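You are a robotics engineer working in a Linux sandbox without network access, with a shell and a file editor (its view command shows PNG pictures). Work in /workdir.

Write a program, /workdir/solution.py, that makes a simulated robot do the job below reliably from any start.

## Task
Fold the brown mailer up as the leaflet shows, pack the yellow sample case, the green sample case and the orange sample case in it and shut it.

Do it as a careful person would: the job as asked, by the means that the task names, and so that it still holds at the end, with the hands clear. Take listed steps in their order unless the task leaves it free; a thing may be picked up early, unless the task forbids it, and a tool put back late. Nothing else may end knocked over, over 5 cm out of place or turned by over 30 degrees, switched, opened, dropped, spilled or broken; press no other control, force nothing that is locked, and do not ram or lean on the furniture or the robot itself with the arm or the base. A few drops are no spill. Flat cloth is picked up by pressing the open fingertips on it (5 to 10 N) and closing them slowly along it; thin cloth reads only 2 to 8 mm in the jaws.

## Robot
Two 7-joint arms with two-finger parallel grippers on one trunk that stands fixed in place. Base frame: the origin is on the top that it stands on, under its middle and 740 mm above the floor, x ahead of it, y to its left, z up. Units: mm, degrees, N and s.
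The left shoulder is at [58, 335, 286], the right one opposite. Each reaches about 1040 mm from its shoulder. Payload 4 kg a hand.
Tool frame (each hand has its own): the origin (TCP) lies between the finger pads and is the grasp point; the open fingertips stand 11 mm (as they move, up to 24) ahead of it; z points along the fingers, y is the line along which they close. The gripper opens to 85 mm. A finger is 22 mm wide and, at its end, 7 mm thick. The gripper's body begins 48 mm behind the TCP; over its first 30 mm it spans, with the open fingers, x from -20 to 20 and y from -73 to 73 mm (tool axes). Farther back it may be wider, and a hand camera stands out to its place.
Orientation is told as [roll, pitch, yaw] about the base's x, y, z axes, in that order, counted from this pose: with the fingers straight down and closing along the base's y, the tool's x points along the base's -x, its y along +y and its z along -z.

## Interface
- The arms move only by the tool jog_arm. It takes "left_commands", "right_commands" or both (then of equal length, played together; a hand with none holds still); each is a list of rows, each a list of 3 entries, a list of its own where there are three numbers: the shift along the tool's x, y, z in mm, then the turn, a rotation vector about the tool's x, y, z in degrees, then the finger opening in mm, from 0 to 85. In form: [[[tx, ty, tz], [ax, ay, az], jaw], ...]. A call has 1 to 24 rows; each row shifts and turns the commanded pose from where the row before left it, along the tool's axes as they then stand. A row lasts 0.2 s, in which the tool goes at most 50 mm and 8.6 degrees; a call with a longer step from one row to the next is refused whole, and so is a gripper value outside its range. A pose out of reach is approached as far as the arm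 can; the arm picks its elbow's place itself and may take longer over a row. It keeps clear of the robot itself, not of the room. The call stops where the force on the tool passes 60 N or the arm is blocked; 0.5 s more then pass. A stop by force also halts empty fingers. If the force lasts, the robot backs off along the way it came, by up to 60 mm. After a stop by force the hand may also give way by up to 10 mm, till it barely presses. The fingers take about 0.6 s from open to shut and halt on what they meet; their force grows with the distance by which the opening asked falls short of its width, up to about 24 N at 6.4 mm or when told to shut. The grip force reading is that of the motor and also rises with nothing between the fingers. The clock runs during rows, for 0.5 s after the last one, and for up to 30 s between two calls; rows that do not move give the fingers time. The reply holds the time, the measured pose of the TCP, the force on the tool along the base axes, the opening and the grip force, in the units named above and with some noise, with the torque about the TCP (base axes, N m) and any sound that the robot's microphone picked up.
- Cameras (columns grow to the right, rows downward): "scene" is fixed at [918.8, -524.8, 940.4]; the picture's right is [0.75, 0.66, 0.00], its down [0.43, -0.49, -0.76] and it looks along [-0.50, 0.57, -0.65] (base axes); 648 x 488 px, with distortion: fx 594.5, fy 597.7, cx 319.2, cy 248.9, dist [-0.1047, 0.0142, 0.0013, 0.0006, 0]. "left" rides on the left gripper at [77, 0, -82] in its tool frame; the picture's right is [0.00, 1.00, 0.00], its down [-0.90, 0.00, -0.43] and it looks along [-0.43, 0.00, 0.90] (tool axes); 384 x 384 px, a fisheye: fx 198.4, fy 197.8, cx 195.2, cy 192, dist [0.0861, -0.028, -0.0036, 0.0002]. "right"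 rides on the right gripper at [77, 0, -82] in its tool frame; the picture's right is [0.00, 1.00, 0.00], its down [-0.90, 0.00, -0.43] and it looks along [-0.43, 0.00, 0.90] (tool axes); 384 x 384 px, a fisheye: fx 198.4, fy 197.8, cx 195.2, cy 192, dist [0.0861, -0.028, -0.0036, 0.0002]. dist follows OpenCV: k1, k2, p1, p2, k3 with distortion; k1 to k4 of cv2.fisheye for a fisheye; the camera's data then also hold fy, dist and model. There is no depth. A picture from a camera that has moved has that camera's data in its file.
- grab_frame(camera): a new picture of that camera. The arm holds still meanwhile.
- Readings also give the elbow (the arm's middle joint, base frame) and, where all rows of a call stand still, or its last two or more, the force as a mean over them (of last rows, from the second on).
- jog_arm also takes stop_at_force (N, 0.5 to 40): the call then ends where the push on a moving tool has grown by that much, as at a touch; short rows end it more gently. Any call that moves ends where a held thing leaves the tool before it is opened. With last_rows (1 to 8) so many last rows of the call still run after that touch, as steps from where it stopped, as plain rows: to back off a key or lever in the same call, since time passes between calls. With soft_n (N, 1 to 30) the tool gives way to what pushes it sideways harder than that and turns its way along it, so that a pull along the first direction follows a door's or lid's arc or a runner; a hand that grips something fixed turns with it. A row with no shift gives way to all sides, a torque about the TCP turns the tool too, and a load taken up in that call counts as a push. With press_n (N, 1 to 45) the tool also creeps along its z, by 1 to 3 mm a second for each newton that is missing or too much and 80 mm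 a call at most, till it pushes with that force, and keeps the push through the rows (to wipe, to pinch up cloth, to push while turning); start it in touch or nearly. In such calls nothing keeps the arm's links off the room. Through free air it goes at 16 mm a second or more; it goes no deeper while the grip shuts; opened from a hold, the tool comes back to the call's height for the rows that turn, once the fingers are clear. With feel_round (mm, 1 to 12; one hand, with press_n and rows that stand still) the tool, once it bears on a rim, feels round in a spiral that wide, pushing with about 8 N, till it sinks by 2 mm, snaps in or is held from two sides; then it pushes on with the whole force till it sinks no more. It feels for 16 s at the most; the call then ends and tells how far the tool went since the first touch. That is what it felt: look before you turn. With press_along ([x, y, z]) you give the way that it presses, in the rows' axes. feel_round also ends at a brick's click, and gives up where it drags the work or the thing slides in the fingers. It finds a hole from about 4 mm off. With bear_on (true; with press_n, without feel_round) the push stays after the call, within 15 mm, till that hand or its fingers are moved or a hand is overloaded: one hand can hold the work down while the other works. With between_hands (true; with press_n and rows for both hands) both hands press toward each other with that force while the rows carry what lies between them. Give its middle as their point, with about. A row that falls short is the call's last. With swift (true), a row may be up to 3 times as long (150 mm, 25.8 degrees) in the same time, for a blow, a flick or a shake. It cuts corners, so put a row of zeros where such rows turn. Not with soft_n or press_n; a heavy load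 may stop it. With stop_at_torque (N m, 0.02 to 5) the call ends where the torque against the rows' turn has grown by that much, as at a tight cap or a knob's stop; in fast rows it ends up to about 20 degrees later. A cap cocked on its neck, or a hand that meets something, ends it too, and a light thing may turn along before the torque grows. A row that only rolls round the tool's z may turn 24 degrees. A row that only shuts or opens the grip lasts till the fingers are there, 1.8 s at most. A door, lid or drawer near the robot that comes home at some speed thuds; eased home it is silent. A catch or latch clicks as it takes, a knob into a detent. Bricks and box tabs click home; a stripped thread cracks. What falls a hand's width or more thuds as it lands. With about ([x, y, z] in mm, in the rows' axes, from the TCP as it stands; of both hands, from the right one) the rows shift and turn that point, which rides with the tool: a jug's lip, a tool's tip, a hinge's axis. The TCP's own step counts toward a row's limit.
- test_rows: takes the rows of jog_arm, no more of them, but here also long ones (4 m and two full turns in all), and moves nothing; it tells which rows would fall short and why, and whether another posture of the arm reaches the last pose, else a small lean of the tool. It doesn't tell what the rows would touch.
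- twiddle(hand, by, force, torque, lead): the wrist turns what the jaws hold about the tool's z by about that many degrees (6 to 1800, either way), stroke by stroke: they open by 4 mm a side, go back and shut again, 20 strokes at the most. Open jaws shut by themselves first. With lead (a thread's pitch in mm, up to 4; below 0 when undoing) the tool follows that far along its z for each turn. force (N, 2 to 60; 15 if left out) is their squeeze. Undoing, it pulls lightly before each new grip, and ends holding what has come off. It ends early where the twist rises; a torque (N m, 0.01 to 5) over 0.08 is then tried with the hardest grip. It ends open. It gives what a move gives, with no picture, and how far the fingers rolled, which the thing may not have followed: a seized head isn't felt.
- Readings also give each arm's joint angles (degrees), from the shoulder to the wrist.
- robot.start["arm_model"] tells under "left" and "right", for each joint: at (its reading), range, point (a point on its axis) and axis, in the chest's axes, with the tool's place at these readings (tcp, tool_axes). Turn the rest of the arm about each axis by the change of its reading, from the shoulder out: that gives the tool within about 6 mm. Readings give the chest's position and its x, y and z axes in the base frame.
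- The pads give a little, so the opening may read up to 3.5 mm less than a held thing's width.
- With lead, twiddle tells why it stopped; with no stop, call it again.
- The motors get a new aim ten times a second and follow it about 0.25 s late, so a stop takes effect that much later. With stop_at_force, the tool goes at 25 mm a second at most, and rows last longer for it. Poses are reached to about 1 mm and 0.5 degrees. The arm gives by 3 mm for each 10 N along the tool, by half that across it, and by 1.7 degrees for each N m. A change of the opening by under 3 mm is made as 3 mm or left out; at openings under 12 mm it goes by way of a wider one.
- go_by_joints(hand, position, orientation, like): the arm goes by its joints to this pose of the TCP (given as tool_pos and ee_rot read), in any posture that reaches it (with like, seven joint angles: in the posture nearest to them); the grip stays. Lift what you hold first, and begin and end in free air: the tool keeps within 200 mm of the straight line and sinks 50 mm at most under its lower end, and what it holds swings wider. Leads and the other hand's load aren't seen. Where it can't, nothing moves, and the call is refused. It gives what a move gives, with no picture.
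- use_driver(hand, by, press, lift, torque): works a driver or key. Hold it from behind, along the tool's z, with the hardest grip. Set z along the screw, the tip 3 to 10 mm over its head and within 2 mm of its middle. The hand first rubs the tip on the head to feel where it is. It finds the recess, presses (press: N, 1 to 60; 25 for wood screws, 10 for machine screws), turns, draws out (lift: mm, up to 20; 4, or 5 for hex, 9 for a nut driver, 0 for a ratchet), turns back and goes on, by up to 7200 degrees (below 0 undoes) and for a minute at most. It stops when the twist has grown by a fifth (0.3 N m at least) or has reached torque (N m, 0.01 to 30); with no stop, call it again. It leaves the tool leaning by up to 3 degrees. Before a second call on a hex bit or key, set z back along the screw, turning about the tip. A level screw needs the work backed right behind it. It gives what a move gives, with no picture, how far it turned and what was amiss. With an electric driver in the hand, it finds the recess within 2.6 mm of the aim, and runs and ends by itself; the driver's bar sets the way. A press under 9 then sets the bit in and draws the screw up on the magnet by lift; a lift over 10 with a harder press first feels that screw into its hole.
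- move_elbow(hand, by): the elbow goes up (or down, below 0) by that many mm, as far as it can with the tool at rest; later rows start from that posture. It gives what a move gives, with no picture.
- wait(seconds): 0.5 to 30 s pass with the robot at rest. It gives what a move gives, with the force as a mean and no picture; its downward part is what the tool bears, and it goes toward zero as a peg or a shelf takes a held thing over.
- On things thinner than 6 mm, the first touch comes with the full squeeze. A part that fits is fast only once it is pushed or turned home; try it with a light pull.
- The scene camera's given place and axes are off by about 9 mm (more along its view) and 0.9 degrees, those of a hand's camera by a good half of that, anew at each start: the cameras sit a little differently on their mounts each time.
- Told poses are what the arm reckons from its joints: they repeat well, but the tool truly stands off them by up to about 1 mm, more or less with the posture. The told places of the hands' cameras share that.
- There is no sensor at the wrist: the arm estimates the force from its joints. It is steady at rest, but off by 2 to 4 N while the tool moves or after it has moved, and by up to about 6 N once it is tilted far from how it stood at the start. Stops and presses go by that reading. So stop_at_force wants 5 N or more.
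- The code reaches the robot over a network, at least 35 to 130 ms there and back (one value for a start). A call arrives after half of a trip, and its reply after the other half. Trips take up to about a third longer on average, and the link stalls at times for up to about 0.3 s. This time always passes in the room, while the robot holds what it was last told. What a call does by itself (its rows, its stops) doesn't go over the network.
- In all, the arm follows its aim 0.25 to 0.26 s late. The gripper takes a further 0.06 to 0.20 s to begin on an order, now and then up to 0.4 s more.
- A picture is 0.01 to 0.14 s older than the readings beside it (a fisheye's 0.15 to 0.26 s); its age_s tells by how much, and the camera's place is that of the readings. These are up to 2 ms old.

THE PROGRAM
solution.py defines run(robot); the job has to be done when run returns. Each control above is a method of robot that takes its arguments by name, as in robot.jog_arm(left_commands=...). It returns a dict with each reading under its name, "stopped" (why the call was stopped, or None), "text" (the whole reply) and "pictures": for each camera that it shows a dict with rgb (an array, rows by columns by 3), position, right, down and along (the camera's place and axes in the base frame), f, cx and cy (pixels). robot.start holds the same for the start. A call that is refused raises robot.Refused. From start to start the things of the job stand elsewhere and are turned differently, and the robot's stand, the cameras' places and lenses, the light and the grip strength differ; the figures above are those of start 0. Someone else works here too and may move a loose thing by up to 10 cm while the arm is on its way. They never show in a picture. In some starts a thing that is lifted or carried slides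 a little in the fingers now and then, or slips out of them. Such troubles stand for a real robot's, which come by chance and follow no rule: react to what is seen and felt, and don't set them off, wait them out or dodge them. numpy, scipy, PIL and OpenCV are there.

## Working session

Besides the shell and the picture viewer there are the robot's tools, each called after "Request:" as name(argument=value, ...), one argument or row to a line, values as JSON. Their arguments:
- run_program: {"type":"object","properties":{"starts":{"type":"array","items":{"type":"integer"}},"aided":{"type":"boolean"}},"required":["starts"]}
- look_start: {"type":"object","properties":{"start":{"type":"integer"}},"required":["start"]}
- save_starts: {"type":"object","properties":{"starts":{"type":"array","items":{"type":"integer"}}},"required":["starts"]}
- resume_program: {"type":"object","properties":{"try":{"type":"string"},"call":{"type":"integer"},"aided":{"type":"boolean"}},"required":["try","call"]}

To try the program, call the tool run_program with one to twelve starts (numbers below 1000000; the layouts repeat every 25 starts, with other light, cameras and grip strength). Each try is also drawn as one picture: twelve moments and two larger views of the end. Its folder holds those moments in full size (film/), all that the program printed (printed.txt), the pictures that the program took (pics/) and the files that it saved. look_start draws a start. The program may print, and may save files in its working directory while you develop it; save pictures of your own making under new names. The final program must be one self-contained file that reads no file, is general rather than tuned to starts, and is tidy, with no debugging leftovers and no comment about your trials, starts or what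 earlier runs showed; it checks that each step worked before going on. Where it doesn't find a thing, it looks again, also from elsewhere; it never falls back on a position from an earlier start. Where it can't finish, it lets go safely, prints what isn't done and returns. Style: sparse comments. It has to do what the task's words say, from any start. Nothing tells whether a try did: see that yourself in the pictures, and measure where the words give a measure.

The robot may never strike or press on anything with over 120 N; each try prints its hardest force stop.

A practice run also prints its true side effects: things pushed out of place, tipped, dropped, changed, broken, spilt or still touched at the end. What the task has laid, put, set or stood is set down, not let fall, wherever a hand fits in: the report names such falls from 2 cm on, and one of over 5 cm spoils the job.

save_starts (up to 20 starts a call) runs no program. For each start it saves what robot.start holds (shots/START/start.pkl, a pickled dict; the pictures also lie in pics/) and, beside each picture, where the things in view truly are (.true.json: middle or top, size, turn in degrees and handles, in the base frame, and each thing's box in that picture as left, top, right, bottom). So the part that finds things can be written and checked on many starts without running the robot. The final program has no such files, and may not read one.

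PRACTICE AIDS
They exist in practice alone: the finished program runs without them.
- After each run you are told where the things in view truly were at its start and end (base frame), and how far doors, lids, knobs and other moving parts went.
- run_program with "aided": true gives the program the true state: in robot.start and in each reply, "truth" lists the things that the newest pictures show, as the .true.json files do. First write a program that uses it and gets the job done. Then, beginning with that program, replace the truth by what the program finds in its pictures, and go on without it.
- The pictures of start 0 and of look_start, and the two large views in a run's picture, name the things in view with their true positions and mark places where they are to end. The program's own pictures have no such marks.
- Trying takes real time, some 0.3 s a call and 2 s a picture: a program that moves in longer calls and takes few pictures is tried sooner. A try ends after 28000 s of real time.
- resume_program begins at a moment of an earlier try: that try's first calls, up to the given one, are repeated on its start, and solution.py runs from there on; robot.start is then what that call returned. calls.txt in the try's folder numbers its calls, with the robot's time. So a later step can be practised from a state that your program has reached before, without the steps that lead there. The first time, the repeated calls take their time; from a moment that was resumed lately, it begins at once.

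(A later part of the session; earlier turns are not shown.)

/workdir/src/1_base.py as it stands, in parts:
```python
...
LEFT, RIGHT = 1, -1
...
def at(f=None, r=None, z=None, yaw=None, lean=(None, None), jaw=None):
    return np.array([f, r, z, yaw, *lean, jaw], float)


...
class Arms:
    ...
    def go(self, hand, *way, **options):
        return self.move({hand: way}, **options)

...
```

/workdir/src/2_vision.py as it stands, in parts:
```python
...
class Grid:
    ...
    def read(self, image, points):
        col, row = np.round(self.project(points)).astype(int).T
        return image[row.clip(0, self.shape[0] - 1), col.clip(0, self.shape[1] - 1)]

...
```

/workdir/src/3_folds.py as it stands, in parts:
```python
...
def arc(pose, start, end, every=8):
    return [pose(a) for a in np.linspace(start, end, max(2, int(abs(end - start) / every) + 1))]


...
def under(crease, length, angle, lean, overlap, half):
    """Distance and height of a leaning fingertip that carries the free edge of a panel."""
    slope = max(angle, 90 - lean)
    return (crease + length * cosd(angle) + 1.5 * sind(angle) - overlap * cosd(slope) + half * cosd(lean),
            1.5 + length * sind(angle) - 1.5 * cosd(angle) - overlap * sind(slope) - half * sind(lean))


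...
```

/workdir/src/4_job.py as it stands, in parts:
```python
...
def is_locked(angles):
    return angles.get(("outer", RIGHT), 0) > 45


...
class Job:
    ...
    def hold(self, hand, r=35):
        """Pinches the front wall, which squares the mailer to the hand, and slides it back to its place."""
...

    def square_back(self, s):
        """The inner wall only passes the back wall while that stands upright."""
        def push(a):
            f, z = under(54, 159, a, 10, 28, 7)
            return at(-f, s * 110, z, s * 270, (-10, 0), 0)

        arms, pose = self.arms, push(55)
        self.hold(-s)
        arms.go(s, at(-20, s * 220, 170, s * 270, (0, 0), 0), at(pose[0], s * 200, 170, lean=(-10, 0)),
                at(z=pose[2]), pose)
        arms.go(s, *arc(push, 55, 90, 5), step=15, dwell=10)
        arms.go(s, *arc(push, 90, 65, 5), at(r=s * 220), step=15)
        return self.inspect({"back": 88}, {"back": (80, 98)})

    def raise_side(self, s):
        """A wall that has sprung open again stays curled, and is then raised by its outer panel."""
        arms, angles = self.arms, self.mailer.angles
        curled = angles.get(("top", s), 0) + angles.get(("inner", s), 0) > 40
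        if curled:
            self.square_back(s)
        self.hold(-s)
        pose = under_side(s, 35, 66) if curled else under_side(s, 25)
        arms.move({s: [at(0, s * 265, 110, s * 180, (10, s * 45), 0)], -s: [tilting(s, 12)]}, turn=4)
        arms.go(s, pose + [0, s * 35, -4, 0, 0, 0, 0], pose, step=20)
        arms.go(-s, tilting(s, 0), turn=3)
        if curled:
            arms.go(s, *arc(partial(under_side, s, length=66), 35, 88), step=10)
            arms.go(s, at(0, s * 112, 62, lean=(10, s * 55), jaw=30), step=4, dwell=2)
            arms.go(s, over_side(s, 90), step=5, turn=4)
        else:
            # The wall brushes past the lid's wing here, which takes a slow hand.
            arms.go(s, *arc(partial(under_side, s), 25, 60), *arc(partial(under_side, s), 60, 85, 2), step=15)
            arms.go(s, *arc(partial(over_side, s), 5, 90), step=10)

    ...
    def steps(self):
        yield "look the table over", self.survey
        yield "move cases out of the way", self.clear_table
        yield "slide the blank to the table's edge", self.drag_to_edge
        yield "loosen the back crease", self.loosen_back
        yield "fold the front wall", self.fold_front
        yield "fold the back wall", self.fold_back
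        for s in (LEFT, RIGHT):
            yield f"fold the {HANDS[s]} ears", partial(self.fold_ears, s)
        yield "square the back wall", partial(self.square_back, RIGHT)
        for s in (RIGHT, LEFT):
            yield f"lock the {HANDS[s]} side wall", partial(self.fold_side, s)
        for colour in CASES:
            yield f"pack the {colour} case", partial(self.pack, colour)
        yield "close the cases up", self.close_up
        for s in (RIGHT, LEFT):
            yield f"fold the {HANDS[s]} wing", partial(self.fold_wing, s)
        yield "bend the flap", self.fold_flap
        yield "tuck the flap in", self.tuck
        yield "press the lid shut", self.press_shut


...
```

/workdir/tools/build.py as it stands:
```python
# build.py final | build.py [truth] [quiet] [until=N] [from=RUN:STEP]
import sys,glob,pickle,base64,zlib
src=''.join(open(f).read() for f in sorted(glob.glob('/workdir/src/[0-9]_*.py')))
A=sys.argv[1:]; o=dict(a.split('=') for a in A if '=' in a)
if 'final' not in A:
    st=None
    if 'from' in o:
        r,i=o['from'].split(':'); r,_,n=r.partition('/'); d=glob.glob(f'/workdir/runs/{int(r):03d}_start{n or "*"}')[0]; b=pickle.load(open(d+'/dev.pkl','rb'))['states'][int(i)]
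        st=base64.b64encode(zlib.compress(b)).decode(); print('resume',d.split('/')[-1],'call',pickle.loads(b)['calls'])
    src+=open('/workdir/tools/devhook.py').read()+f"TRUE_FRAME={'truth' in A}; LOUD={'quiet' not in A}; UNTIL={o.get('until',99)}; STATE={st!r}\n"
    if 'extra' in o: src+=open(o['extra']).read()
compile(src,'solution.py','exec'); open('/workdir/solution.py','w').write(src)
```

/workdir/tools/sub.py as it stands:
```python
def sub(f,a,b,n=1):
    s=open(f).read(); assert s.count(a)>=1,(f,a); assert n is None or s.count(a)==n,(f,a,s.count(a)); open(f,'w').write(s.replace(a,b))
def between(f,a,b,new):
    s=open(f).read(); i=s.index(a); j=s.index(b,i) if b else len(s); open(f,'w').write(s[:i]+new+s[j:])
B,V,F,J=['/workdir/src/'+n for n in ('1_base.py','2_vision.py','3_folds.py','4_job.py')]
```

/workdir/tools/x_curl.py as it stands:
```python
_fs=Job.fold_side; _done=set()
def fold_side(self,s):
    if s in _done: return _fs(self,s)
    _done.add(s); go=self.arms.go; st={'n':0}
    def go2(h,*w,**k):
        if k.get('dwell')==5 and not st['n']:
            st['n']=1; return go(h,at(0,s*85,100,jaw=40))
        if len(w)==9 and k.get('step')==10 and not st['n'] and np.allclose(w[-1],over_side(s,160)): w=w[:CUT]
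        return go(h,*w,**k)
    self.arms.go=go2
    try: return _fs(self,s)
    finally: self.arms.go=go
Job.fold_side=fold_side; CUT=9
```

Request:
resume_program(
  try="076_start133",
  call=199,
  aided=true,
)

```text
start 133: the program ran to its end; ended at 633 s after 87 calls; force stops 0; side effects: none; picture: runs/077_start133/film.png
truly, at the start (base frame, mm): brown mailer middle [276.0, 107.0, 2.0], turned 94.0 degrees; yellow sample case middle [275.0, -212.0, 9.0], turned -83.0 degrees; brown mailer inside top [272.0, 106.0, 3.0], turned 94.0 degrees; green sample case middle [-5.0, -197.0, 9.0], turned -110.0 degrees; orange sample case middle [265.0, 447.0, 9.0], turned -80.0 degrees; brown mailer left front ear middle [367.0, -7.0, 2.0], turned to -0.0 degrees (shut 90.0, open 0.0); brown mailer left wall top middle [286.0, -58.0, 2.0], turned to 0.0 degrees (shut 90.0, open 0.0); brown mailer left outer wall middle [284.0, -23.0, 2.0], turned to -0.0 degrees (shut 90.0, open 0.0); brown mailer left inner wall middle [288.0, -92.0, 2.0], turned to 0.0 degrees (shut 90.0, open 0.0); brown mailer front wall middle [361.0, 112.0, 2.0], turned to 0.0 degrees (shut 90.0, open 0.0); brown mailer right front ear middle [352.0, 230.0, 2.0], turned to -0.0 degrees (shut 90.0, open 0.0); brown mailer left back ear middle [199.0, -17.0, 2.0], turned to 0.0 degrees (shut 90.0, open 0.0); brown mailer right inner wall middle [264.0, 305.0, 2.0], turned to 0.0 degrees (shut 90.0, open 0.0); brown mailer right wall top middle [266.0, 271.0, 2.0], turned to 0.0 degrees (shut 90.0, open 0.0); brown mailer right outer wall middle [268.0, 236.0, 2.0], turned to -0.0 degrees (shut 90.0, open 0.0); brown mailer back wall middle [190.0, 101.0, 2.0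], turned to -0.0 degrees (shut 90.0, open 0.0)
truly, at the end (base frame, mm): brown mailer middle [331.0, 89.0, 2.0], turned 93.0 degrees; yellow sample case middle [275.0, -212.0, 9.0], turned -83.0 degrees; brown mailer inside top [327.0, 89.0, 3.0], turned 93.0 degrees; green sample case middle [-5.0, -197.0, 9.0], turned -110.0 degrees; orange sample case middle [265.0, 447.0, 9.0], turned -80.0 degrees; brown mailer tuck flap middle [273.0, 86.0, 197.0], turned to -0.0 degrees (shut 90.0, open 0.0); brown mailer right lid wing middle [268.0, 196.0, 117.0], turned to 0.0 degrees (shut 90.0, open 0.0); brown mailer left lid wing middle [281.0, -24.0, 117.0], turned to 0.3 degrees (shut 90.0, open 0.0); brown mailer lid middle [274.0, 86.0, 117.0], turned to 0.2 degrees (shut 90.0, open 0.0); brown mailer left wall top middle [336.0, -6.0, 65.0], turned to 81.3 degrees (shut 90.0, open 0.0); brown mailer left front ear middle [367.0, -4.0, 32.0], turned to 89.5 degrees (shut 90.0, open 0.0); brown mailer front wall middle [385.0, 92.0, 33.0], turned to 90.1 degrees (shut 90.0, open 0.0); brown mailer left inner wall middle [336.0, -2.0, 35.0], turned to 98.0 degrees (shut 90.0, open 0.0); brown mailer left outer wall middle [337.0, -9.0, 33.0], turned to 89.6 degrees (shut 90.0, open 0.0); brown mailer right inner wall middle [322.0, 248.0, 53.0], turned to 30.4 degrees (shut 90.0, open 0.0); brown mailer back wall middle [276.0, 86.0, 33.0], turned to 88.5 degrees (shut 90.0, open 0.0)
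truly, parts that move: brown mailer left front ear turns from 90 (shut) to 0 (open) degrees: -0 at the start, -0 to 92 on the way, 89.5 at the end; brown mailer left wall top turns from 90 (shut) to 0 (open) degrees: 0 at the start, -0.3 to 99.1 on the way, 81.3 at the end; brown mailer left outer wall turns from 90 (shut) to 0 (open) degrees: -0 at the start, -0.8 to 90.4 on the way, 89.6 at the end; brown mailer left inner wall turns from 90 (shut) to 0 (open) degrees: 0 at the start, 0 to 109.2 on the way, 98 at the end; brown mailer front wall turns from 90 (shut) to 0 (open) degrees: 0 at the start, 0 to 90.3 on the way, 90.1 at the end; brown mailer right front ear turns from 90 (shut) to 0 (open) degrees: -0 at the start, -0 to 91.1 on the way, 89.5 at the end; brown mailer left back ear turns from 90 (shut) to 0 (open) degrees: 0 at the start, 0 to 91.9 on the way, 89.5 at the end; brown mailer right inner wall turns from 90 (shut) to 0 (open) degrees: 0 at the start, 0 to 60.9 on the way, 30.4 at the end
 reach, approached as far as the arm can: row 1 (row 1: joint 4 at its end (1 is at the shoulder); short by 19.0 mm and 1.0 degrees)
  call 257 None left hand out of reach, approached as far as the arm can: row 1 (row 1: joint 4 at its end (1 is at the shoulder); short by 19.0 mm and 1.0 degrees)
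  call 258 None left hand out of reach, approached as far as the arm can: row 1 (row 1: joint 4 at its end (1 is at the shoulder); short by 19.0 mm and 1.0 degrees)
  call 259 None left hand out of reach, approached as far as the arm can: row 1 (row 1: joint 4 at its end (1 is at the shoulder); short by 19.0 mm and 1.0 degrees)
  ! lock the left side wall call 259: Failed('an arm fell short of its aim')
  fit v5 q=0.88 err 0.4 0.2 0.2 t0 L=-0/0
  call 274 None left hand out of reach, approached as far as the arm can: row 17 (row 17: joint 4 at its end (1 is at the shoulder); short by 30.0 mm and 2.0 degrees)
  call 275 None left hand out of reach, approached as far as the arm can: row 1 (row 1: joint 4 at its end (1 is at the shoulder); short by 29.0 mm and 2.0 degrees)
  call 276 None left hand out of reach, approached as far as the arm can: row 1 (row 1: joint 4 at its end (1 is at the shoulder); short by 19.0 mm and 1.0 degrees)
  call 277 None left hand out of reach, approached as far as the arm can: row 1 (row 1: joint 4 at its end (1 is at the shoulder); short by 19.0 mm and 1.0 degrees)
  call 278 None left hand out of reach, approached as far as the arm can: row 1 (row 1: joint 4 at its end (1 is at the shoulder); short by 19.0 mm and 1.0 degrees)
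  call 279 None left hand out of reach, approached as far as the arm can: row 1 (row 1: joint 4 at its end (1 is at the shoulder); short by 19.0 mm and 1.0 degrees)
  call 280 None left hand out of reach, approached as far as the arm can: row 1 (row 1: joint 4 at its end (1 is at the shoulder); short by 19.0 mm and 1.0 degrees)
  call 281 None left hand out of reach, approached as far as the arm can: row 1 (row 1: joint 4 at its end (1 is at the shoulder); short by 19.0 mm and 1.0 degrees)
  call 282 None left hand out of reach, approached as far as the arm can: row 1 (row 1: joint 4 at its end (1 is at the shoulder); short by 19.0 mm and 1.0 degrees)
  ! lock the left side wall call 282: Failed('an arm fell short of its aim')
10 lock the left side wall: an arm fell short of its aim 633s cpu 4 | 331 89 3 t0 F=90 be-=90 fe-=90 i+=30 i-=98 o-=90 t-=81
GAVE UP 10 lock the left side wall an arm fell short of its aim
```

```bash
cd /workdir && cat > /tmp/e.py <<'E'
exec(open('/workdir/tools/sub.py').read())
sub(J,'''        if curled:
            self.square_back(s)
''','''        if curled and not is_locked(angles):
            self.square_back()
''')
sub(J,'''    def square_back(self, s):
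        """The inner wall only passes the back wall while that stands upright."""
        def push(a):
            f, z = under(54, 159, a, 10, 28, 7)
            return at(-f, s * 110, z, s * 270, (-10, 0), 0)

        arms, pose = self.arms, push(55)
        self.hold(-s)
        arms.go(s, at(-20, s * 220, 170, s * 270, (0, 0), 0), at(pose[0], s * 200, 170, lean=(-10, 0)),
                at(z=pose[2]), pose)
        arms.go(s, *arc(push, 55, 90, 5), step=15, dwell=10)
        arms.go(s, *arc(push, 90, 65, 5), at(r=s * 220), step=15)
''','''    def square_back(self):
        """The inner wall only passes the back wall while that stands upright."""
        def push(a):
            f, z = under(54, 159, a, 10, 28, 7)
            return at(-f, -110, z, -270, (-10, 0), 0)

        arms, pose = self.arms, push(55)
        self.hold(LEFT)
        arms.go(RIGHT, at(-20, -220, 170, -270, (0, 0), 0), at(pose[0], -200, 170, lean=(-10, 0)), at(z=pose[2]), pose)
        arms.go(RIGHT, *arc(push, 55, 90, 5), step=15, dwell=10)
        arms.go(RIGHT, *arc(push, 90, 65, 5), at(r=-220), step=15)
''')
sub(J,"partial(self.square_back, RIGHT)","self.square_back")
E
python3 /tmp/e.py; python3 tools/build.py from=76:10 until=10 extra=tools/x_curl.py
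```

```text
resume 076_start133 call 199
```

Request:
resume_program(
  try="076_start133",
  call=199,
  aided=true,
)

```text
start 133: the program ran to its end; ended at 603 s after 65 calls; force stops 0; side effects: mailer front is still touched; picture: runs/078_start133/film.png
truly, at the start (base frame, mm): brown mailer middle [276.0, 107.0, 2.0], turned 94.0 degrees; yellow sample case middle [275.0, -212.0, 9.0], turned -83.0 degrees; brown mailer inside top [272.0, 106.0, 3.0], turned 94.0 degrees; green sample case middle [-5.0, -197.0, 9.0], turned -110.0 degrees; orange sample case middle [265.0, 447.0, 9.0], turned -80.0 degrees; brown mailer left front ear middle [367.0, -7.0, 2.0], turned to -0.0 degrees (shut 90.0, open 0.0); brown mailer left wall top middle [286.0, -58.0, 2.0], turned to 0.0 degrees (shut 90.0, open 0.0); brown mailer left outer wall middle [284.0, -23.0, 2.0], turned to -0.0 degrees (shut 90.0, open 0.0); brown mailer left inner wall middle [288.0, -92.0, 2.0], turned to 0.0 degrees (shut 90.0, open 0.0); brown mailer front wall middle [361.0, 112.0, 2.0], turned to 0.0 degrees (shut 90.0, open 0.0); brown mailer right front ear middle [352.0, 230.0, 2.0], turned to -0.0 degrees (shut 90.0, open 0.0); brown mailer left back ear middle [199.0, -17.0, 2.0], turned to 0.0 degrees (shut 90.0, open 0.0); brown mailer right inner wall middle [264.0, 305.0, 2.0], turned to 0.0 degrees (shut 90.0, open 0.0); brown mailer right wall top middle [266.0, 271.0, 2.0], turned to 0.0 degrees (shut 90.0, open 0.0); brown mailer right outer wall middle [268.0, 236.0, 2.0], turned to -0.0 degrees (shut 90.0, open 0.0); brown mailer back wall middle [190.0, 101.0, 2.0], turned to -0.0 degrees (shut 90.0, open 0.0)
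truly, at the end (base frame, mm): brown mailer middle [330.0, 88.0, 2.0], turned 93.0 degrees; yellow sample case middle [275.0, -212.0, 9.0], turned -83.0 degrees; brown mailer inside top [326.0, 88.0, 3.0], turned 93.0 degrees; green sample case middle [-5.0, -197.0, 9.0], turned -110.0 degrees; orange sample case middle [265.0, 447.0, 9.0], turned -80.0 degrees; brown mailer front wall middle [383.0, 91.0, 33.0], turned to 89.9 degrees (shut 90.0, open 0.0); brown mailer left wall top middle [334.0, -6.0, 66.0], turned to 81.4 degrees (shut 90.0, open 0.0); brown mailer left inner wall middle [334.0, -3.0, 35.0], turned to 97.9 degrees (shut 90.0, open 0.0); brown mailer left outer wall middle [334.0, -10.0, 34.0], turned to 89.6 degrees (shut 90.0, open 0.0); brown mailer back wall middle [275.0, 86.0, 34.0], turned to 89.8 degrees (shut 90.0, open 0.0); brown mailer lid middle [275.0, 86.0, 117.0], turned to 0.2 degrees (shut 90.0, open 0.0); brown mailer left lid wing middle [281.0, -24.0, 118.0], turned to 0.3 degrees (shut 90.0, open 0.0); brown mailer right inner wall middle [325.0, 180.0, 34.0], turned to 90.0 degrees (shut 90.0, open 0.0); brown mailer right wall top middle [325.0, 184.0, 65.0], turned to 89.4 degrees (shut 90.0, open 0.0); brown mailer right outer wall middle [325.0, 187.0, 33.0], turned to 89.6 degrees (shut 90.0, open 0.0); brown mailer right lid wing middle [270.0, 196.0, 117.0], turned to 0.0 degrees (shut 90.0, open 0.0)
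truly, parts that move: brown mailer left front ear turns from 90 (shut) to 0 (open) degrees: -0 at the start, -0 to 89.5 on the way, 89.5 at the end; brown mailer left wall top turns from 90 (shut) to 0 (open) degrees: 0 at the start, 0 to 81.4 on the way, 81.4 at the end; brown mailer left outer wall turns from 90 (shut) to 0 (open) degrees: -0 at the start, -0 to 89.6 on the way, 89.6 at the end; brown mailer left inner wall turns from 90 (shut) to 0 (open) degrees: 0 at the start, 0 to 98.2 on the way, 97.9 at the end; brown mailer front wall turns from 90 (shut) to 0 (open) degrees: 0 at the start, 0 to 90.2 on the way, 89.9 at the end; brown mailer right front ear turns from 90 (shut) to 0 (open) degrees: -0 at the start, -0 to 104.6 on the way, 89.5 at the end; brown mailer left back ear turns from 90 (shut) to 0 (open) degrees: 0 at the start, 0 to 89.5 on the way, 89.5 at the end; brown mailer right inner wall turns from 90 (shut) to 0 (open) degrees: 0 at the start, 0 to 108.8 on the way, 90 at the end
  fit v0 q=0.89 err 0.7 1.5 0.7 t0 L=-1/0
  fit v2 q=0.85 err -0.7 -1.8 -0.5 t0 L=2/0 o+=10/6 t+=65/67 i+=44/42
  ! lock the left side wall call 236 False {'B': 89, 'F': 90, 'be+': 92, 'be-': 92, 'L': 2, 'fe+': 92, 'fe-': 92, 'o-': 85, 't-': 82, 'i-': 97, 'o+': 10, 't+': 65, 'i+': 44} 329 89 3 t0 B=90 F=90 be+=90 fe+=90 i-=98 o-=90 t-=81
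  fit v3 q=0.84 err 0.7 -0.9 -0.2 t0 L=2/0
  fit v5 q=0.83 err -0.5 1.1 -0.3 t0 L=2/0 o+=88/90
10 lock the left side wall: None 603s cpu 4 | 330 88 3 t0 B=90 F=90 fe+=90 i+=90 i-=98 o+=90 o-=90 t+=89 t-=81
```

```bash
cd /workdir && python3 tools/build.py final && awk 'length>120' solution.py; wc -l solution.py; python3 -m pyflakes solution.py 2>&1 | head; grep -n -E "open\(|pickle|truth|Dev\." solution.py
```

```text
1413 solution.py
python3.13: No module named pyflakes
```

Request:
run_program(
  starts=[150,151,152,153,154,155,156,157,158,159,160,161],
)

```text
start 150: the program ran to its end; ended at 935 s after 442 calls; force stops 0; side effects: none; picture: runs/079_start150/film.png
truly, at the start (base frame, mm): brown mailer middle [194.0, 156.0, 2.0], turned 113.0 degrees; yellow sample case middle [159.0, -75.0, 9.0], turned 76.0 degrees; brown mailer inside top [191.0, 154.0, 3.0], turned 113.0 degrees; green sample case middle [65.0, -137.0, 9.0], turned -60.0 degrees; orange sample case middle [317.0, 378.0, 9.0], turned -11.0 degrees; brown mailer left front ear middle [318.0, 79.0, 2.0], turned to -0.0 degrees (shut 90.0, open 0.0); brown mailer left inner wall middle [271.0, -28.0, 2.0], turned to -0.0 degrees (shut 90.0, open 0.0); brown mailer left wall top middle [258.0, 4.0, 2.0], turned to -0.0 degrees (shut 90.0, open 0.0); brown mailer left outer wall middle [245.0, 36.0, 2.0], turned to 0.0 degrees (shut 90.0, open 0.0); brown mailer front wall middle [273.0, 189.0, 2.0], turned to 0.0 degrees (shut 90.0, open 0.0); brown mailer left back ear middle [163.0, 14.0, 2.0], turned to 0.0 degrees (shut 90.0, open 0.0); brown mailer back wall middle [115.0, 123.0, 2.0], turned to 0.0 degrees (shut 90.0, open 0.0); brown mailer left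 lid wing middle [81.0, -11.0, 2.0], turned to 0.0 degrees (shut 90.0, open 0.0); brown mailer right front ear middle [226.0, 298.0, 2.0], turned to -0.0 degrees (shut 90.0, open 0.0); red cord reel middle [260.0, -325.0, 15.0], turned 90.0 degrees; brown mailer lid middle [38.0, 90.0, 2.0], turned to 0.0 degrees (shut 90.0, open 0.0)
truly, at the end (base frame, mm): brown mailer left wall top middle [337.0, -7.0, 65.0], turned to 81.0 degrees (shut 90.0, open 0.0); brown mailer right wall top middle [334.0, 183.0, 65.0], turned to 85.2 degrees (shut 90.0, open 0.0); brown mailer left outer wall middle [337.0, -10.0, 33.0], turned to 89.6 degrees (shut 90.0, open 0.0); brown mailer left lid wing middle [335.0, 2.0, 39.0], turned to 91.5 degrees (shut 90.0, open 0.0); brown mailer right outer wall middle [334.0, 187.0, 33.0], turned to 89.6 degrees (shut 90.0, open 0.0); brown mailer right lid wing middle [333.0, 174.0, 39.0], turned to 92.6 degrees (shut 90.0, open 0.0); brown mailer left inner wall middle [337.0, -3.0, 35.0], turned to 98.3 degrees (shut 90.0, open 0.0); brown mailer right inner wall middle [334.0, 180.0, 34.0], turned to 94.1 degrees (shut 90.0, open 0.0); brown mailer lid middle [335.0, 88.0, 62.0], turned to 91.3 degrees (shut 90.0, open 0.0); brown mailer back wall middle [282.0, 87.0, 33.0], turned to 91.2 degrees (shut 90.0, open 0.0); red cord reel middle [260.0, -325.0, 15.0], turned 90.0 degrees; brown mailer tuck flap middle [386.0, 89.0, 32.0], turned to 88.2 degrees (shut 90.0, open 0.0); brown mailer front wall middle [389.0, 89.0, 33.0], turned to 89.2 degrees (shut 90.0, open 0.0); rod knob middle [150.0, -330.0, 11.0], turned -90.0 degrees; blue cord reel middle [230.0, -425.0, 15.0], turned 90.0 degrees; yellow cord reel middle [110.0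, -420.0, 15.0], turned 90.0 degrees
truly, parts that move: brown mailer left front ear turns from 90 (shut) to 0 (open) degrees: -0 at the start, -16 to 158.4 on the way, 89.5 at the end; brown mailer left inner wall turns from 90 (shut) to 0 (open) degrees: -0 at the start, -0 to 108.8 on the way, 98.3 at the end; brown mailer left wall top turns from 90 (shut) to 0 (open) degrees: -0 at the start, -0.5 to 98.4 on the way, 81 at the end; brown mailer left outer wall turns from 90 (shut) to 0 (open) degrees: 0 at the start, 0 to 90.4 on the way, 89.6 at the end; brown mailer front wall turns from 90 (shut) to 0 (open) degrees: 0 at the start, 0 to 142.3 on the way, 89.2 at the end; brown mailer left back ear turns from 90 (shut) to 0 (open) degrees: 0 at the start, -61.3 to 155.9 on the way, 89.5 at the end; brown mailer back wall turns from 90 (shut) to 0 (open) degrees: 0 at the start, 0 to 157.6 on the way, 91.2 at the end; brown mailer left lid wing turns from 90 (shut) to 0 (open) degrees: 0 at the start, 0 to 158 on the way, 91.5 at the end
The mailer is folded, packed and shut.

start 151: the program ran to its end; ended at 832 s after 391 calls; force stops 0; side effects: none; picture: runs/079_start151/film.png
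truly, at the start (base frame, mm): brown mailer middle [213.0, 90.0, 2.0], turned 123.0 degrees; yellow sample case middle [228.0, -212.0, 9.0], turned -42.0 degrees; brown mailer inside top [210.0, 88.0, 3.0], turned 123.0 degrees; green sample case middle [39.0, -207.0, 9.0], turned -167.0 degrees; orange sample case middle [286.0, 411.0, 9.0], turned 166.0 degrees; brown mailer left inner wall middle [321.0, -77.0, 2.0], turned to 0.0 degrees (shut 90.0, open 0.0); brown mailer left wall top middle [302.0, -48.0, 2.0], turned to 0.0 degrees (shut 90.0, open 0.0); brown mailer left outer wall middle [284.0, -19.0, 2.0], turned to -0.0 degrees (shut 90.0, open 0.0); brown mailer left front ear middle [348.0, 36.0, 2.0], turned to -0.0 degrees (shut 90.0, open 0.0); brown mailer left back ear middle [207.0, -55.0, 2.0], turned to 0.0 degrees (shut 90.0, open 0.0); brown mailer front wall middle [285.0, 136.0, 2.0], turned to 0.0 degrees (shut 90.0, open 0.0); brown mailer left lid wing middle [130.0, -94.0, 2.0], turned to 0.0 degrees (shut 90.0, open 0.0); brown mailer back wall middle [141.0, 44.0, 2.0], turned to -0.0 degrees (shut 90.0, open 0.0); red cord reel middle [260.0, -325.0, 15.0], turned 90.0 degrees; brown mailer lid middle [71.0, -1.0, 2.0], turned to -0.0 degrees (shut 90.0, open 0.0); brown mailer right front ear middle [220.0, 236.0, 2.0], turned to -0.0 degrees (shut 90.0, open 0.0)
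truly, at the end (base frame, mm): brown mailer left wall top middle [338.0, -6.0, 65.0], turned to 81.0 degrees (shut 90.0, open 0.0); brown mailer right wall top middle [328.0, 184.0, 65.0], turned to 84.5 degrees (shut 90.0, open 0.0); brown mailer right outer wall middle [328.0, 188.0, 33.0], turned to 89.6 degrees (shut 90.0, open 0.0); brown mailer left outer wall middle [338.0, -9.0, 33.0], turned to 89.6 degrees (shut 90.0, open 0.0); brown mailer right lid wing middle [328.0, 176.0, 39.0], turned to 91.5 degrees (shut 90.0, open 0.0); brown mailer left lid wing middle [336.0, 3.0, 39.0], turned to 91.9 degrees (shut 90.0, open 0.0); brown mailer left inner wall middle [338.0, -2.0, 35.0], turned to 98.3 degrees (shut 90.0, open 0.0); brown mailer right inner wall middle [329.0, 181.0, 34.0], turned to 94.8 degrees (shut 90.0, open 0.0); brown mailer lid middle [333.0, 89.0, 62.0], turned to 91.4 degrees (shut 90.0, open 0.0); brown mailer back wall middle [280.0, 87.0, 33.0], turned to 91.2 degrees (shut 90.0, open 0.0); red cord reel middle [260.0, -325.0, 15.0], turned 90.0 degrees; brown mailer front wall middle [387.0, 92.0, 33.0], turned to 89.2 degrees (shut 90.0, open 0.0); rod knob middle [150.0, -330.0, 11.0], turned -90.0 degrees; blue cord reel middle [230.0, -425.0, 15.0], turned 90.0 degrees; yellow cord reel middle [110.0, -420.0, 15.0], turned 90.0 degrees
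truly, parts that move: brown mailer left inner wall turns from 90 (shut) to 0 (open) degrees: 0 at the start, 0 to 108.3 on the way, 98.3 at the end; brown mailer left wall top turns from 90 (shut) to 0 (open) degrees: 0 at the start, -0.4 to 98.3 on the way, 81 at the end; brown mailer left outer wall turns from 90 (shut) to 0 (open) degrees: -0 at the start, -0 to 90.4 on the way, 89.6 at the end; brown mailer left front ear turns from 90 (shut) to 0 (open) degrees: -0 at the start, -14.1 to 157.5 on the way, 89.5 at the end; brown mailer left back ear turns from 90 (shut) to 0 (open) degrees: 0 at the start, -62.5 to 154 on the way, 89.5 at the end; brown mailer front wall turns from 90 (shut) to 0 (open) degrees: 0 at the start, 0 to 141.7 on the way, 89.2 at the end; brown mailer left lid wing turns from 90 (shut) to 0 (open) degrees: 0 at the start, 0 to 158.4 on the way, 91.9 at the end; brown mailer back wall turns from 90 (shut) to 0 (open) degrees: -0 at the start, -0 to 158 on the way, 91.2 at the end
The mailer is folded, packed and shut.

start 152: the program ran to its end; ended at 840 s after 385 calls; force stops 0; side effects: none; picture: runs/079_start152/film.png
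truly, at the start (base frame, mm): brown mailer middle [249.0, 72.0, 2.0], turned 76.0 degrees; yellow sample case middle [156.0, -222.0, 9.0], turned -132.0 degrees; brown mailer inside top [245.0, 73.0, 3.0], turned 76.0 degrees; green sample case middle [56.0, -155.0, 9.0], turned -75.0 degrees; orange sample case middle [220.0, 407.0, 9.0], turned 52.0 degrees; brown mailer left front ear middle [301.0, -64.0, 2.0], turned to -0.0 degrees (shut 90.0, open 0.0); brown mailer front wall middle [332.0, 50.0, 2.0], turned to 0.0 degrees (shut 90.0, open 0.0); brown mailer right inner wall middle [299.0, 264.0, 2.0], turned to 0.0 degrees (shut 90.0, open 0.0); brown mailer left outer wall middle [217.0, -54.0, 2.0], turned to -0.0 degrees (shut 90.0, open 0.0); brown mailer left wall top middle [208.0, -88.0, 2.0], turned to 0.0 degrees (shut 90.0, open 0.0); brown mailer right front ear middle [360.0, 166.0, 2.0], turned to -0.0 degrees (shut 90.0, open 0.0); brown mailer right wall top middle [290.0, 231.0, 2.0], turned to 0.0 degrees (shut 90.0, open 0.0); brown mailer left inner wall middle [199.0, -121.0, 2.0], turned to 0.0 degrees (shut 90.0, open 0.0); brown mailer right outer wall middle [282.0, 197.0, 2.0], turned to -0.0 degrees (shut 90.0, open 0.0); brown mailer left back ear middle [138.0, -22.0, 2.0], turned to 0.0 degrees (shut 90.0, open 0.0); brown mailer back wall middle [166.0, 93.0, 2.0], turned to -0.0 degrees (shut 90.0, open 0.0)
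truly, at the end (base frame, mm): brown mailer left wall top middle [331.0, -6.0, 65.0], turned to 83.6 degrees (shut 90.0, open 0.0); brown mailer right wall top middle [328.0, 184.0, 65.0], turned to 83.1 degrees (shut 90.0, open 0.0); brown mailer left outer wall middle [331.0, -9.0, 33.0], turned to 89.6 degrees (shut 90.0, open 0.0); brown mailer left lid wing middle [330.0, 3.0, 39.0], turned to 92.7 degrees (shut 90.0, open 0.0); brown mailer right outer wall middle [327.0, 188.0, 33.0], turned to 89.6 degrees (shut 90.0, open 0.0); brown mailer right lid wing middle [327.0, 175.0, 39.0], turned to 92.5 degrees (shut 90.0, open 0.0); brown mailer left inner wall middle [331.0, -2.0, 34.0], turned to 95.7 degrees (shut 90.0, open 0.0); brown mailer right inner wall middle [328.0, 180.0, 34.0], turned to 96.2 degrees (shut 90.0, open 0.0); brown mailer lid middle [329.0, 89.0, 62.0], turned to 91.3 degrees (shut 90.0, open 0.0); brown mailer back wall middle [276.0, 88.0, 33.0], turned to 91.1 degrees (shut 90.0, open 0.0); red cord reel middle [260.0, -325.0, 15.0], turned 90.0 degrees; brown mailer front wall middle [384.0, 90.0, 33.0], turned to 89.3 degrees (shut 90.0, open 0.0); rod knob middle [150.0, -330.0, 11.0], turned -90.0 degrees; blue cord reel middle [230.0, -425.0, 15.0], turned 90.0 degrees; yellow cord reel middle [110.0, -420.0, 15.0], turned 90.0 degrees
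truly, parts that move: brown mailer left front ear turns from 90 (shut) to 0 (open) degrees: -0 at the start, -14.1 to 157 on the way, 89.5 at the end; brown mailer front wall turns from 90 (shut) to 0 (open) degrees: 0 at the start, 0 to 141.7 on the way, 89.3 at the end; brown mailer right inner wall turns from 90 (shut) to 0 (open) degrees: 0 at the start, 0 to 110.1 on the way, 96.2 at the end; brown mailer left outer wall turns from 90 (shut) to 0 (open) degrees: -0 at the start, -0 to 90.4 on the way, 89.6 at the end; brown mailer left wall top turns from 90 (shut) to 0 (open) degrees: 0 at the start, -0.5 to 98 on the way, 83.6 at the end; brown mailer right front ear turns from 90 (shut) to 0 (open) degrees: -0 at the start, -14.1 to 158.8 on the way, 89.5 at the end; brown mailer right wall top turns from 90 (shut) to 0 (open) degrees: 0 at the start, 0 to 98.7 on the way, 83.1 at the end; brown mailer left inner wall turns from 90 (shut) to 0 (open) degrees: 0 at the start, 0 to 109.8 on the way, 95.7 at the end
The mailer is folded, packed and shut.

start 153: the program ran to its end; ended at 829 s after 384 calls; force stops 0; side effects: none; picture: runs/079_start153/film.png
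truly, at the start (base frame, mm): brown mailer middle [274.0, -7.0, 2.0], turned 74.0 degrees; yellow sample case middle [246.0, -316.0, 9.0], turned -110.0 degrees; brown mailer inside top [270.0, -6.0, 3.0], turned 74.0 degrees; green sample case middle [94.0, -225.0, 9.0], turned -66.0 degrees; orange sample case middle [174.0, 334.0, 9.0], turned 27.0 degrees; red cord reel middle [260.0, -425.0, 15.0], turned 90.0 degrees; brown mailer right front ear middle [387.0, 85.0, 2.0], turned to -0.0 degrees (shut 90.0, open 0.0); brown mailer left front ear middle [322.0, -144.0, 2.0], turned to -0.0 degrees (shut 90.0, open 0.0); brown mailer front wall middle [356.0, -30.0, 2.0], turned to 0.0 degrees (shut 90.0, open 0.0); brown mailer left inner wall middle [220.0, -198.0, 2.0], turned to 0.0 degrees (shut 90.0, open 0.0); brown mailer right wall top middle [319.0, 152.0, 2.0], turned to 0.0 degrees (shut 90.0, open 0.0); brown mailer right outer wall middle [309.0, 118.0, 2.0], turned to -0.0 degrees (shut 90.0, open 0.0); brown mailer right inner wall middle [328.0, 185.0, 2.0], turned to 0.0 degrees (shut 90.0, open 0.0); brown mailer left wall top middle [229.0, -165.0, 2.0], turned to 0.0 degrees (shut 90.0, open 0.0); blue cord reel middle [230.0, -525.0, 15.0], turned 90.0 degrees; brown mailer left outer wall middle [238.0, -132.0, 2.0], turned to -0.0 degrees (shut 90.0, open 0.0)
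truly, at the end (base frame, mm): brown mailer right wall top middle [332.0, 179.0, 65.0], turned to 84.1 degrees (shut 90.0, open 0.0); brown mailer left wall top middle [338.0, -11.0, 65.0], turned to 81.6 degrees (shut 90.0, open 0.0); brown mailer right outer wall middle [332.0, 182.0, 33.0], turned to 89.6 degrees (shut 90.0, open 0.0); brown mailer left outer wall middle [339.0, -15.0, 33.0], turned to 89.6 degrees (shut 90.0, open 0.0); brown mailer right lid wing middle [331.0, 169.0, 39.0], turned to 92.8 degrees (shut 90.0, open 0.0); brown mailer left lid wing middle [337.0, -3.0, 39.0], turned to 91.5 degrees (shut 90.0, open 0.0); brown mailer left inner wall middle [338.0, -8.0, 35.0], turned to 97.7 degrees (shut 90.0, open 0.0); brown mailer right inner wall middle [332.0, 175.0, 34.0], turned to 95.3 degrees (shut 90.0, open 0.0); brown mailer lid middle [335.0, 84.0, 62.0], turned to 91.3 degrees (shut 90.0, open 0.0); brown mailer back wall middle [282.0, 82.0, 33.0], turned to 91.2 degrees (shut 90.0, open 0.0); brown mailer front wall middle [389.0, 86.0, 33.0], turned to 89.2 degrees (shut 90.0, open 0.0); red cord reel middle [260.0, -425.0, 15.0], turned 90.0 degrees; rod knob middle [150.0, -430.0, 11.0], turned -90.0 degrees
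truly, parts that move: brown mailer right front ear turns from 90 (shut) to 0 (open) degrees: -0 at the start, -17.2 to 156.7 on the way, 89.5 at the end; brown mailer left front ear turns from 90 (shut) to 0 (open) degrees: -0 at the start, -17.2 to 160.4 on the way, 89.5 at the end; brown mailer front wall turns from 90 (shut) to 0 (open) degrees: 0 at the start, 0 to 142.7 on the way, 89.2 at the end; brown mailer left inner wall turns from 90 (shut) to 0 (open) degrees: 0 at the start, 0 to 109 on the way, 97.7 at the end; brown mailer right wall top turns from 90 (shut) to 0 (open) degrees: 0 at the start, 0 to 98.7 on the way, 84.1 at the end; brown mailer right outer wall turns from 90 (shut) to 0 (open) degrees: -0 at the start, -0.1 to 90.1 on the way, 89.6 at the end; brown mailer right inner wall turns from 90 (shut) to 0 (open) degrees: 0 at the start, 0 to 108.4 on the way, 95.3 at the end; brown mailer left wall top turns from 90 (shut) to 0 (open) degrees: 0 at the start, -0.5 to 98.8 on the way, 81.6 at the end
The mailer is folded, packed and shut.

start 154: the program ran to its end; ended at 901 s after 432 calls; force stops 0; side effects: none; picture: runs/079_start154/film.png
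truly, at the start (base frame, mm): brown mailer middle [245.0, 148.0, 2.0], turned 62.0 degrees; yellow sample case middle [248.0, -192.0, 9.0], turned -116.0 degrees; brown mailer inside top [241.0, 150.0, 3.0], turned 62.0 degrees; green sample case middle [138.0, -145.0, 9.0], turned 48.0 degrees; orange sample case middle [218.0, 409.0, 9.0], turned -126.0 degrees; brown mailer right inner wall middle [338.0, 324.0, 2.0], turned to 0.0 degrees (shut 90.0, open 0.0); brown mailer left front ear middle [263.0, 4.0, 2.0], turned to -0.0 degrees (shut 90.0, open 0.0); brown mailer front wall middle [320.0, 108.0, 2.0], turned to 0.0 degrees (shut 90.0, open 0.0); brown mailer right wall top middle [322.0, 294.0, 2.0], turned to 0.0 degrees (shut 90.0, open 0.0); brown mailer right front ear middle [374.0, 214.0, 2.0], turned to -0.0 degrees (shut 90.0, open 0.0); brown mailer right outer wall middle [305.0, 263.0, 2.0], turned to -0.0 degrees (shut 90.0, open 0.0); brown mailer left outer wall middle [184.0, 33.0, 2.0], turned to -0.0 degrees (shut 90.0, open 0.0); brown mailer left wall top middle [168.0, 2.0, 2.0], turned to 0.0 degrees (shut 90.0, open 0.0); brown mailer left inner wall middle [152.0, -28.0, 2.0], turned to 0.0 degrees (shut 90.0, open 0.0); brown mailer right back ear middle [226.0, 292.0, 2.0], turned to 0.0 degrees (shut 90.0, open 0.0); brown mailer left back ear middle [115.0, 82.0, 2.0], turned to 0.0 degrees (shut 90.0, open 0.0)
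truly, at the end (base frame, mm): brown mailer left wall top middle [333.0, -8.0, 65.0], turned to 81.9 degrees (shut 90.0, open 0.0); brown mailer right wall top middle [334.0, 182.0, 65.0], turned to 85.8 degrees (shut 90.0, open 0.0); brown mailer left outer wall middle [333.0, -11.0, 33.0], turned to 89.6 degrees (shut 90.0, open 0.0); brown mailer right outer wall middle [334.0, 186.0, 33.0], turned to 89.6 degrees (shut 90.0, open 0.0); brown mailer left lid wing middle [332.0, 1.0, 39.0], turned to 91.8 degrees (shut 90.0, open 0.0); brown mailer right lid wing middle [333.0, 174.0, 39.0], turned to 91.9 degrees (shut 90.0, open 0.0); brown mailer left inner wall middle [333.0, -4.0, 35.0], turned to 97.4 degrees (shut 90.0, open 0.0); brown mailer right inner wall middle [334.0, 179.0, 34.0], turned to 93.6 degrees (shut 90.0, open 0.0); brown mailer lid middle [333.0, 87.0, 62.0], turned to 91.3 degrees (shut 90.0, open 0.0); brown mailer back wall middle [280.0, 87.0, 33.0], turned to 91.2 degrees (shut 90.0, open 0.0); red cord reel middle [260.0, -325.0, 15.0], turned 90.0 degrees; brown mailer front wall middle [388.0, 87.0, 33.0], turned to 89.2 degrees (shut 90.0, open 0.0); rod knob middle [150.0, -330.0, 11.0], turned -90.0 degrees; blue cord reel middle [230.0, -425.0, 15.0], turned 90.0 degrees; yellow cord reel middle [110.0, -420.0, 15.0], turned 90.0 degrees
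truly, parts that move: brown mailer right inner wall turns from 90 (shut) to 0 (open) degrees: 0 at the start, 0 to 109.7 on the way, 93.6 at the end; brown mailer left front ear turns from 90 (shut) to 0 (open) degrees: -0 at the start, -12.9 to 157 on the way, 89.5 at the end; brown mailer front wall turns from 90 (shut) to 0 (open) degrees: 0 at the start, 0 to 141.1 on the way, 89.2 at the end; brown mailer right wall top turns from 90 (shut) to 0 (open) degrees: 0 at the start, 0 to 98.3 on the way, 85.8 at the end; brown mailer right front ear turns from 90 (shut) to 0 (open) degrees: -0 at the start, -12.9 to 157.5 on the way, 89.5 at the end; brown mailer right outer wall turns from 90 (shut) to 0 (open) degrees: -0 at the start, -0 to 90.4 on the way, 89.6 at the end; brown mailer left outer wall turns from 90 (shut) to 0 (open) degrees: -0 at the start, -0 to 90.4 on the way, 89.6 at the end; brown mailer left wall top turns from 90 (shut) to 0 (open) degrees: 0 at the start, -0.4 to 98.8 on the way, 81.9 at the end
The mailer is folded, packed and shut.

start 155: the program ran to its end; ended at 873 s after 396 calls; force stops 0; side effects: none; picture: runs/079_start155/film.png
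truly, at the start (base frame, mm): brown mailer middle [271.0, 22.0, 2.0], turned 77.0 degrees; yellow sample case middle [300.0, -273.0, 9.0], turned -11.0 degrees; brown mailer inside top [267.0, 23.0, 3.0], turned 77.0 degrees; green sample case middle [68.0, -224.0, 9.0], turned 120.0 degrees; orange sample case middle [155.0, 286.0, 9.0], turned 87.0 degrees; brown mailer right front ear middle [380.0, 118.0, 2.0], turned to -0.0 degrees (shut 90.0, open 0.0); brown mailer left front ear middle [325.0, -113.0, 2.0], turned to -0.0 degrees (shut 90.0, open 0.0); brown mailer right inner wall middle [317.0, 215.0, 2.0], turned to 0.0 degrees (shut 90.0, open 0.0); brown mailer right wall top middle [309.0, 182.0, 2.0], turned to 0.0 degrees (shut 90.0, open 0.0); brown mailer right outer wall middle [301.0, 148.0, 2.0], turned to -0.0 degrees (shut 90.0, open 0.0); red cord reel middle [260.0, -425.0, 15.0], turned 90.0 degrees; brown mailer left inner wall middle [224.0, -172.0, 2.0], turned to 0.0 degrees (shut 90.0, open 0.0); brown mailer front wall middle [354.0, 2.0, 2.0], turned to 0.0 degrees (shut 90.0, open 0.0); brown mailer left wall top middle [232.0, -139.0, 2.0], turned to 0.0 degrees (shut 90.0, open 0.0); brown mailer left outer wall middle [241.0, -105.0, 2.0], turned to -0.0 degrees (shut 90.0, open 0.0); brown mailer right back ear middle [217.0, 157.0, 2.0], turned to 0.0 degrees (shut 90.0, open 0.0)
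truly, at the end (base frame, mm): brown mailer left wall top middle [333.0, -6.0, 65.0], turned to 81.5 degrees (shut 90.0, open 0.0); brown mailer right wall top middle [335.0, 184.0, 65.0], turned to 85.0 degrees (shut 90.0, open 0.0); brown mailer left outer wall middle [333.0, -9.0, 33.0], turned to 89.6 degrees (shut 90.0, open 0.0); brown mailer right outer wall middle [335.0, 188.0, 33.0], turned to 89.6 degrees (shut 90.0, open 0.0); brown mailer left lid wing middle [332.0, 3.0, 39.0], turned to 92.2 degrees (shut 90.0, open 0.0); brown mailer right lid wing middle [334.0, 176.0, 39.0], turned to 90.6 degrees (shut 90.0, open 0.0); brown mailer left inner wall middle [333.0, -2.0, 35.0], turned to 97.7 degrees (shut 90.0, open 0.0); brown mailer right inner wall middle [335.0, 180.0, 34.0], turned to 94.3 degrees (shut 90.0, open 0.0); brown mailer lid middle [334.0, 89.0, 62.0], turned to 91.3 degrees (shut 90.0, open 0.0); brown mailer back wall middle [281.0, 90.0, 33.0], turned to 91.2 degrees (shut 90.0, open 0.0); brown mailer front wall middle [388.0, 88.0, 33.0], turned to 89.2 degrees (shut 90.0, open 0.0); red cord reel middle [260.0, -425.0, 15.0], turned 90.0 degrees; rod knob middle [150.0, -430.0, 11.0], turned -90.0 degrees
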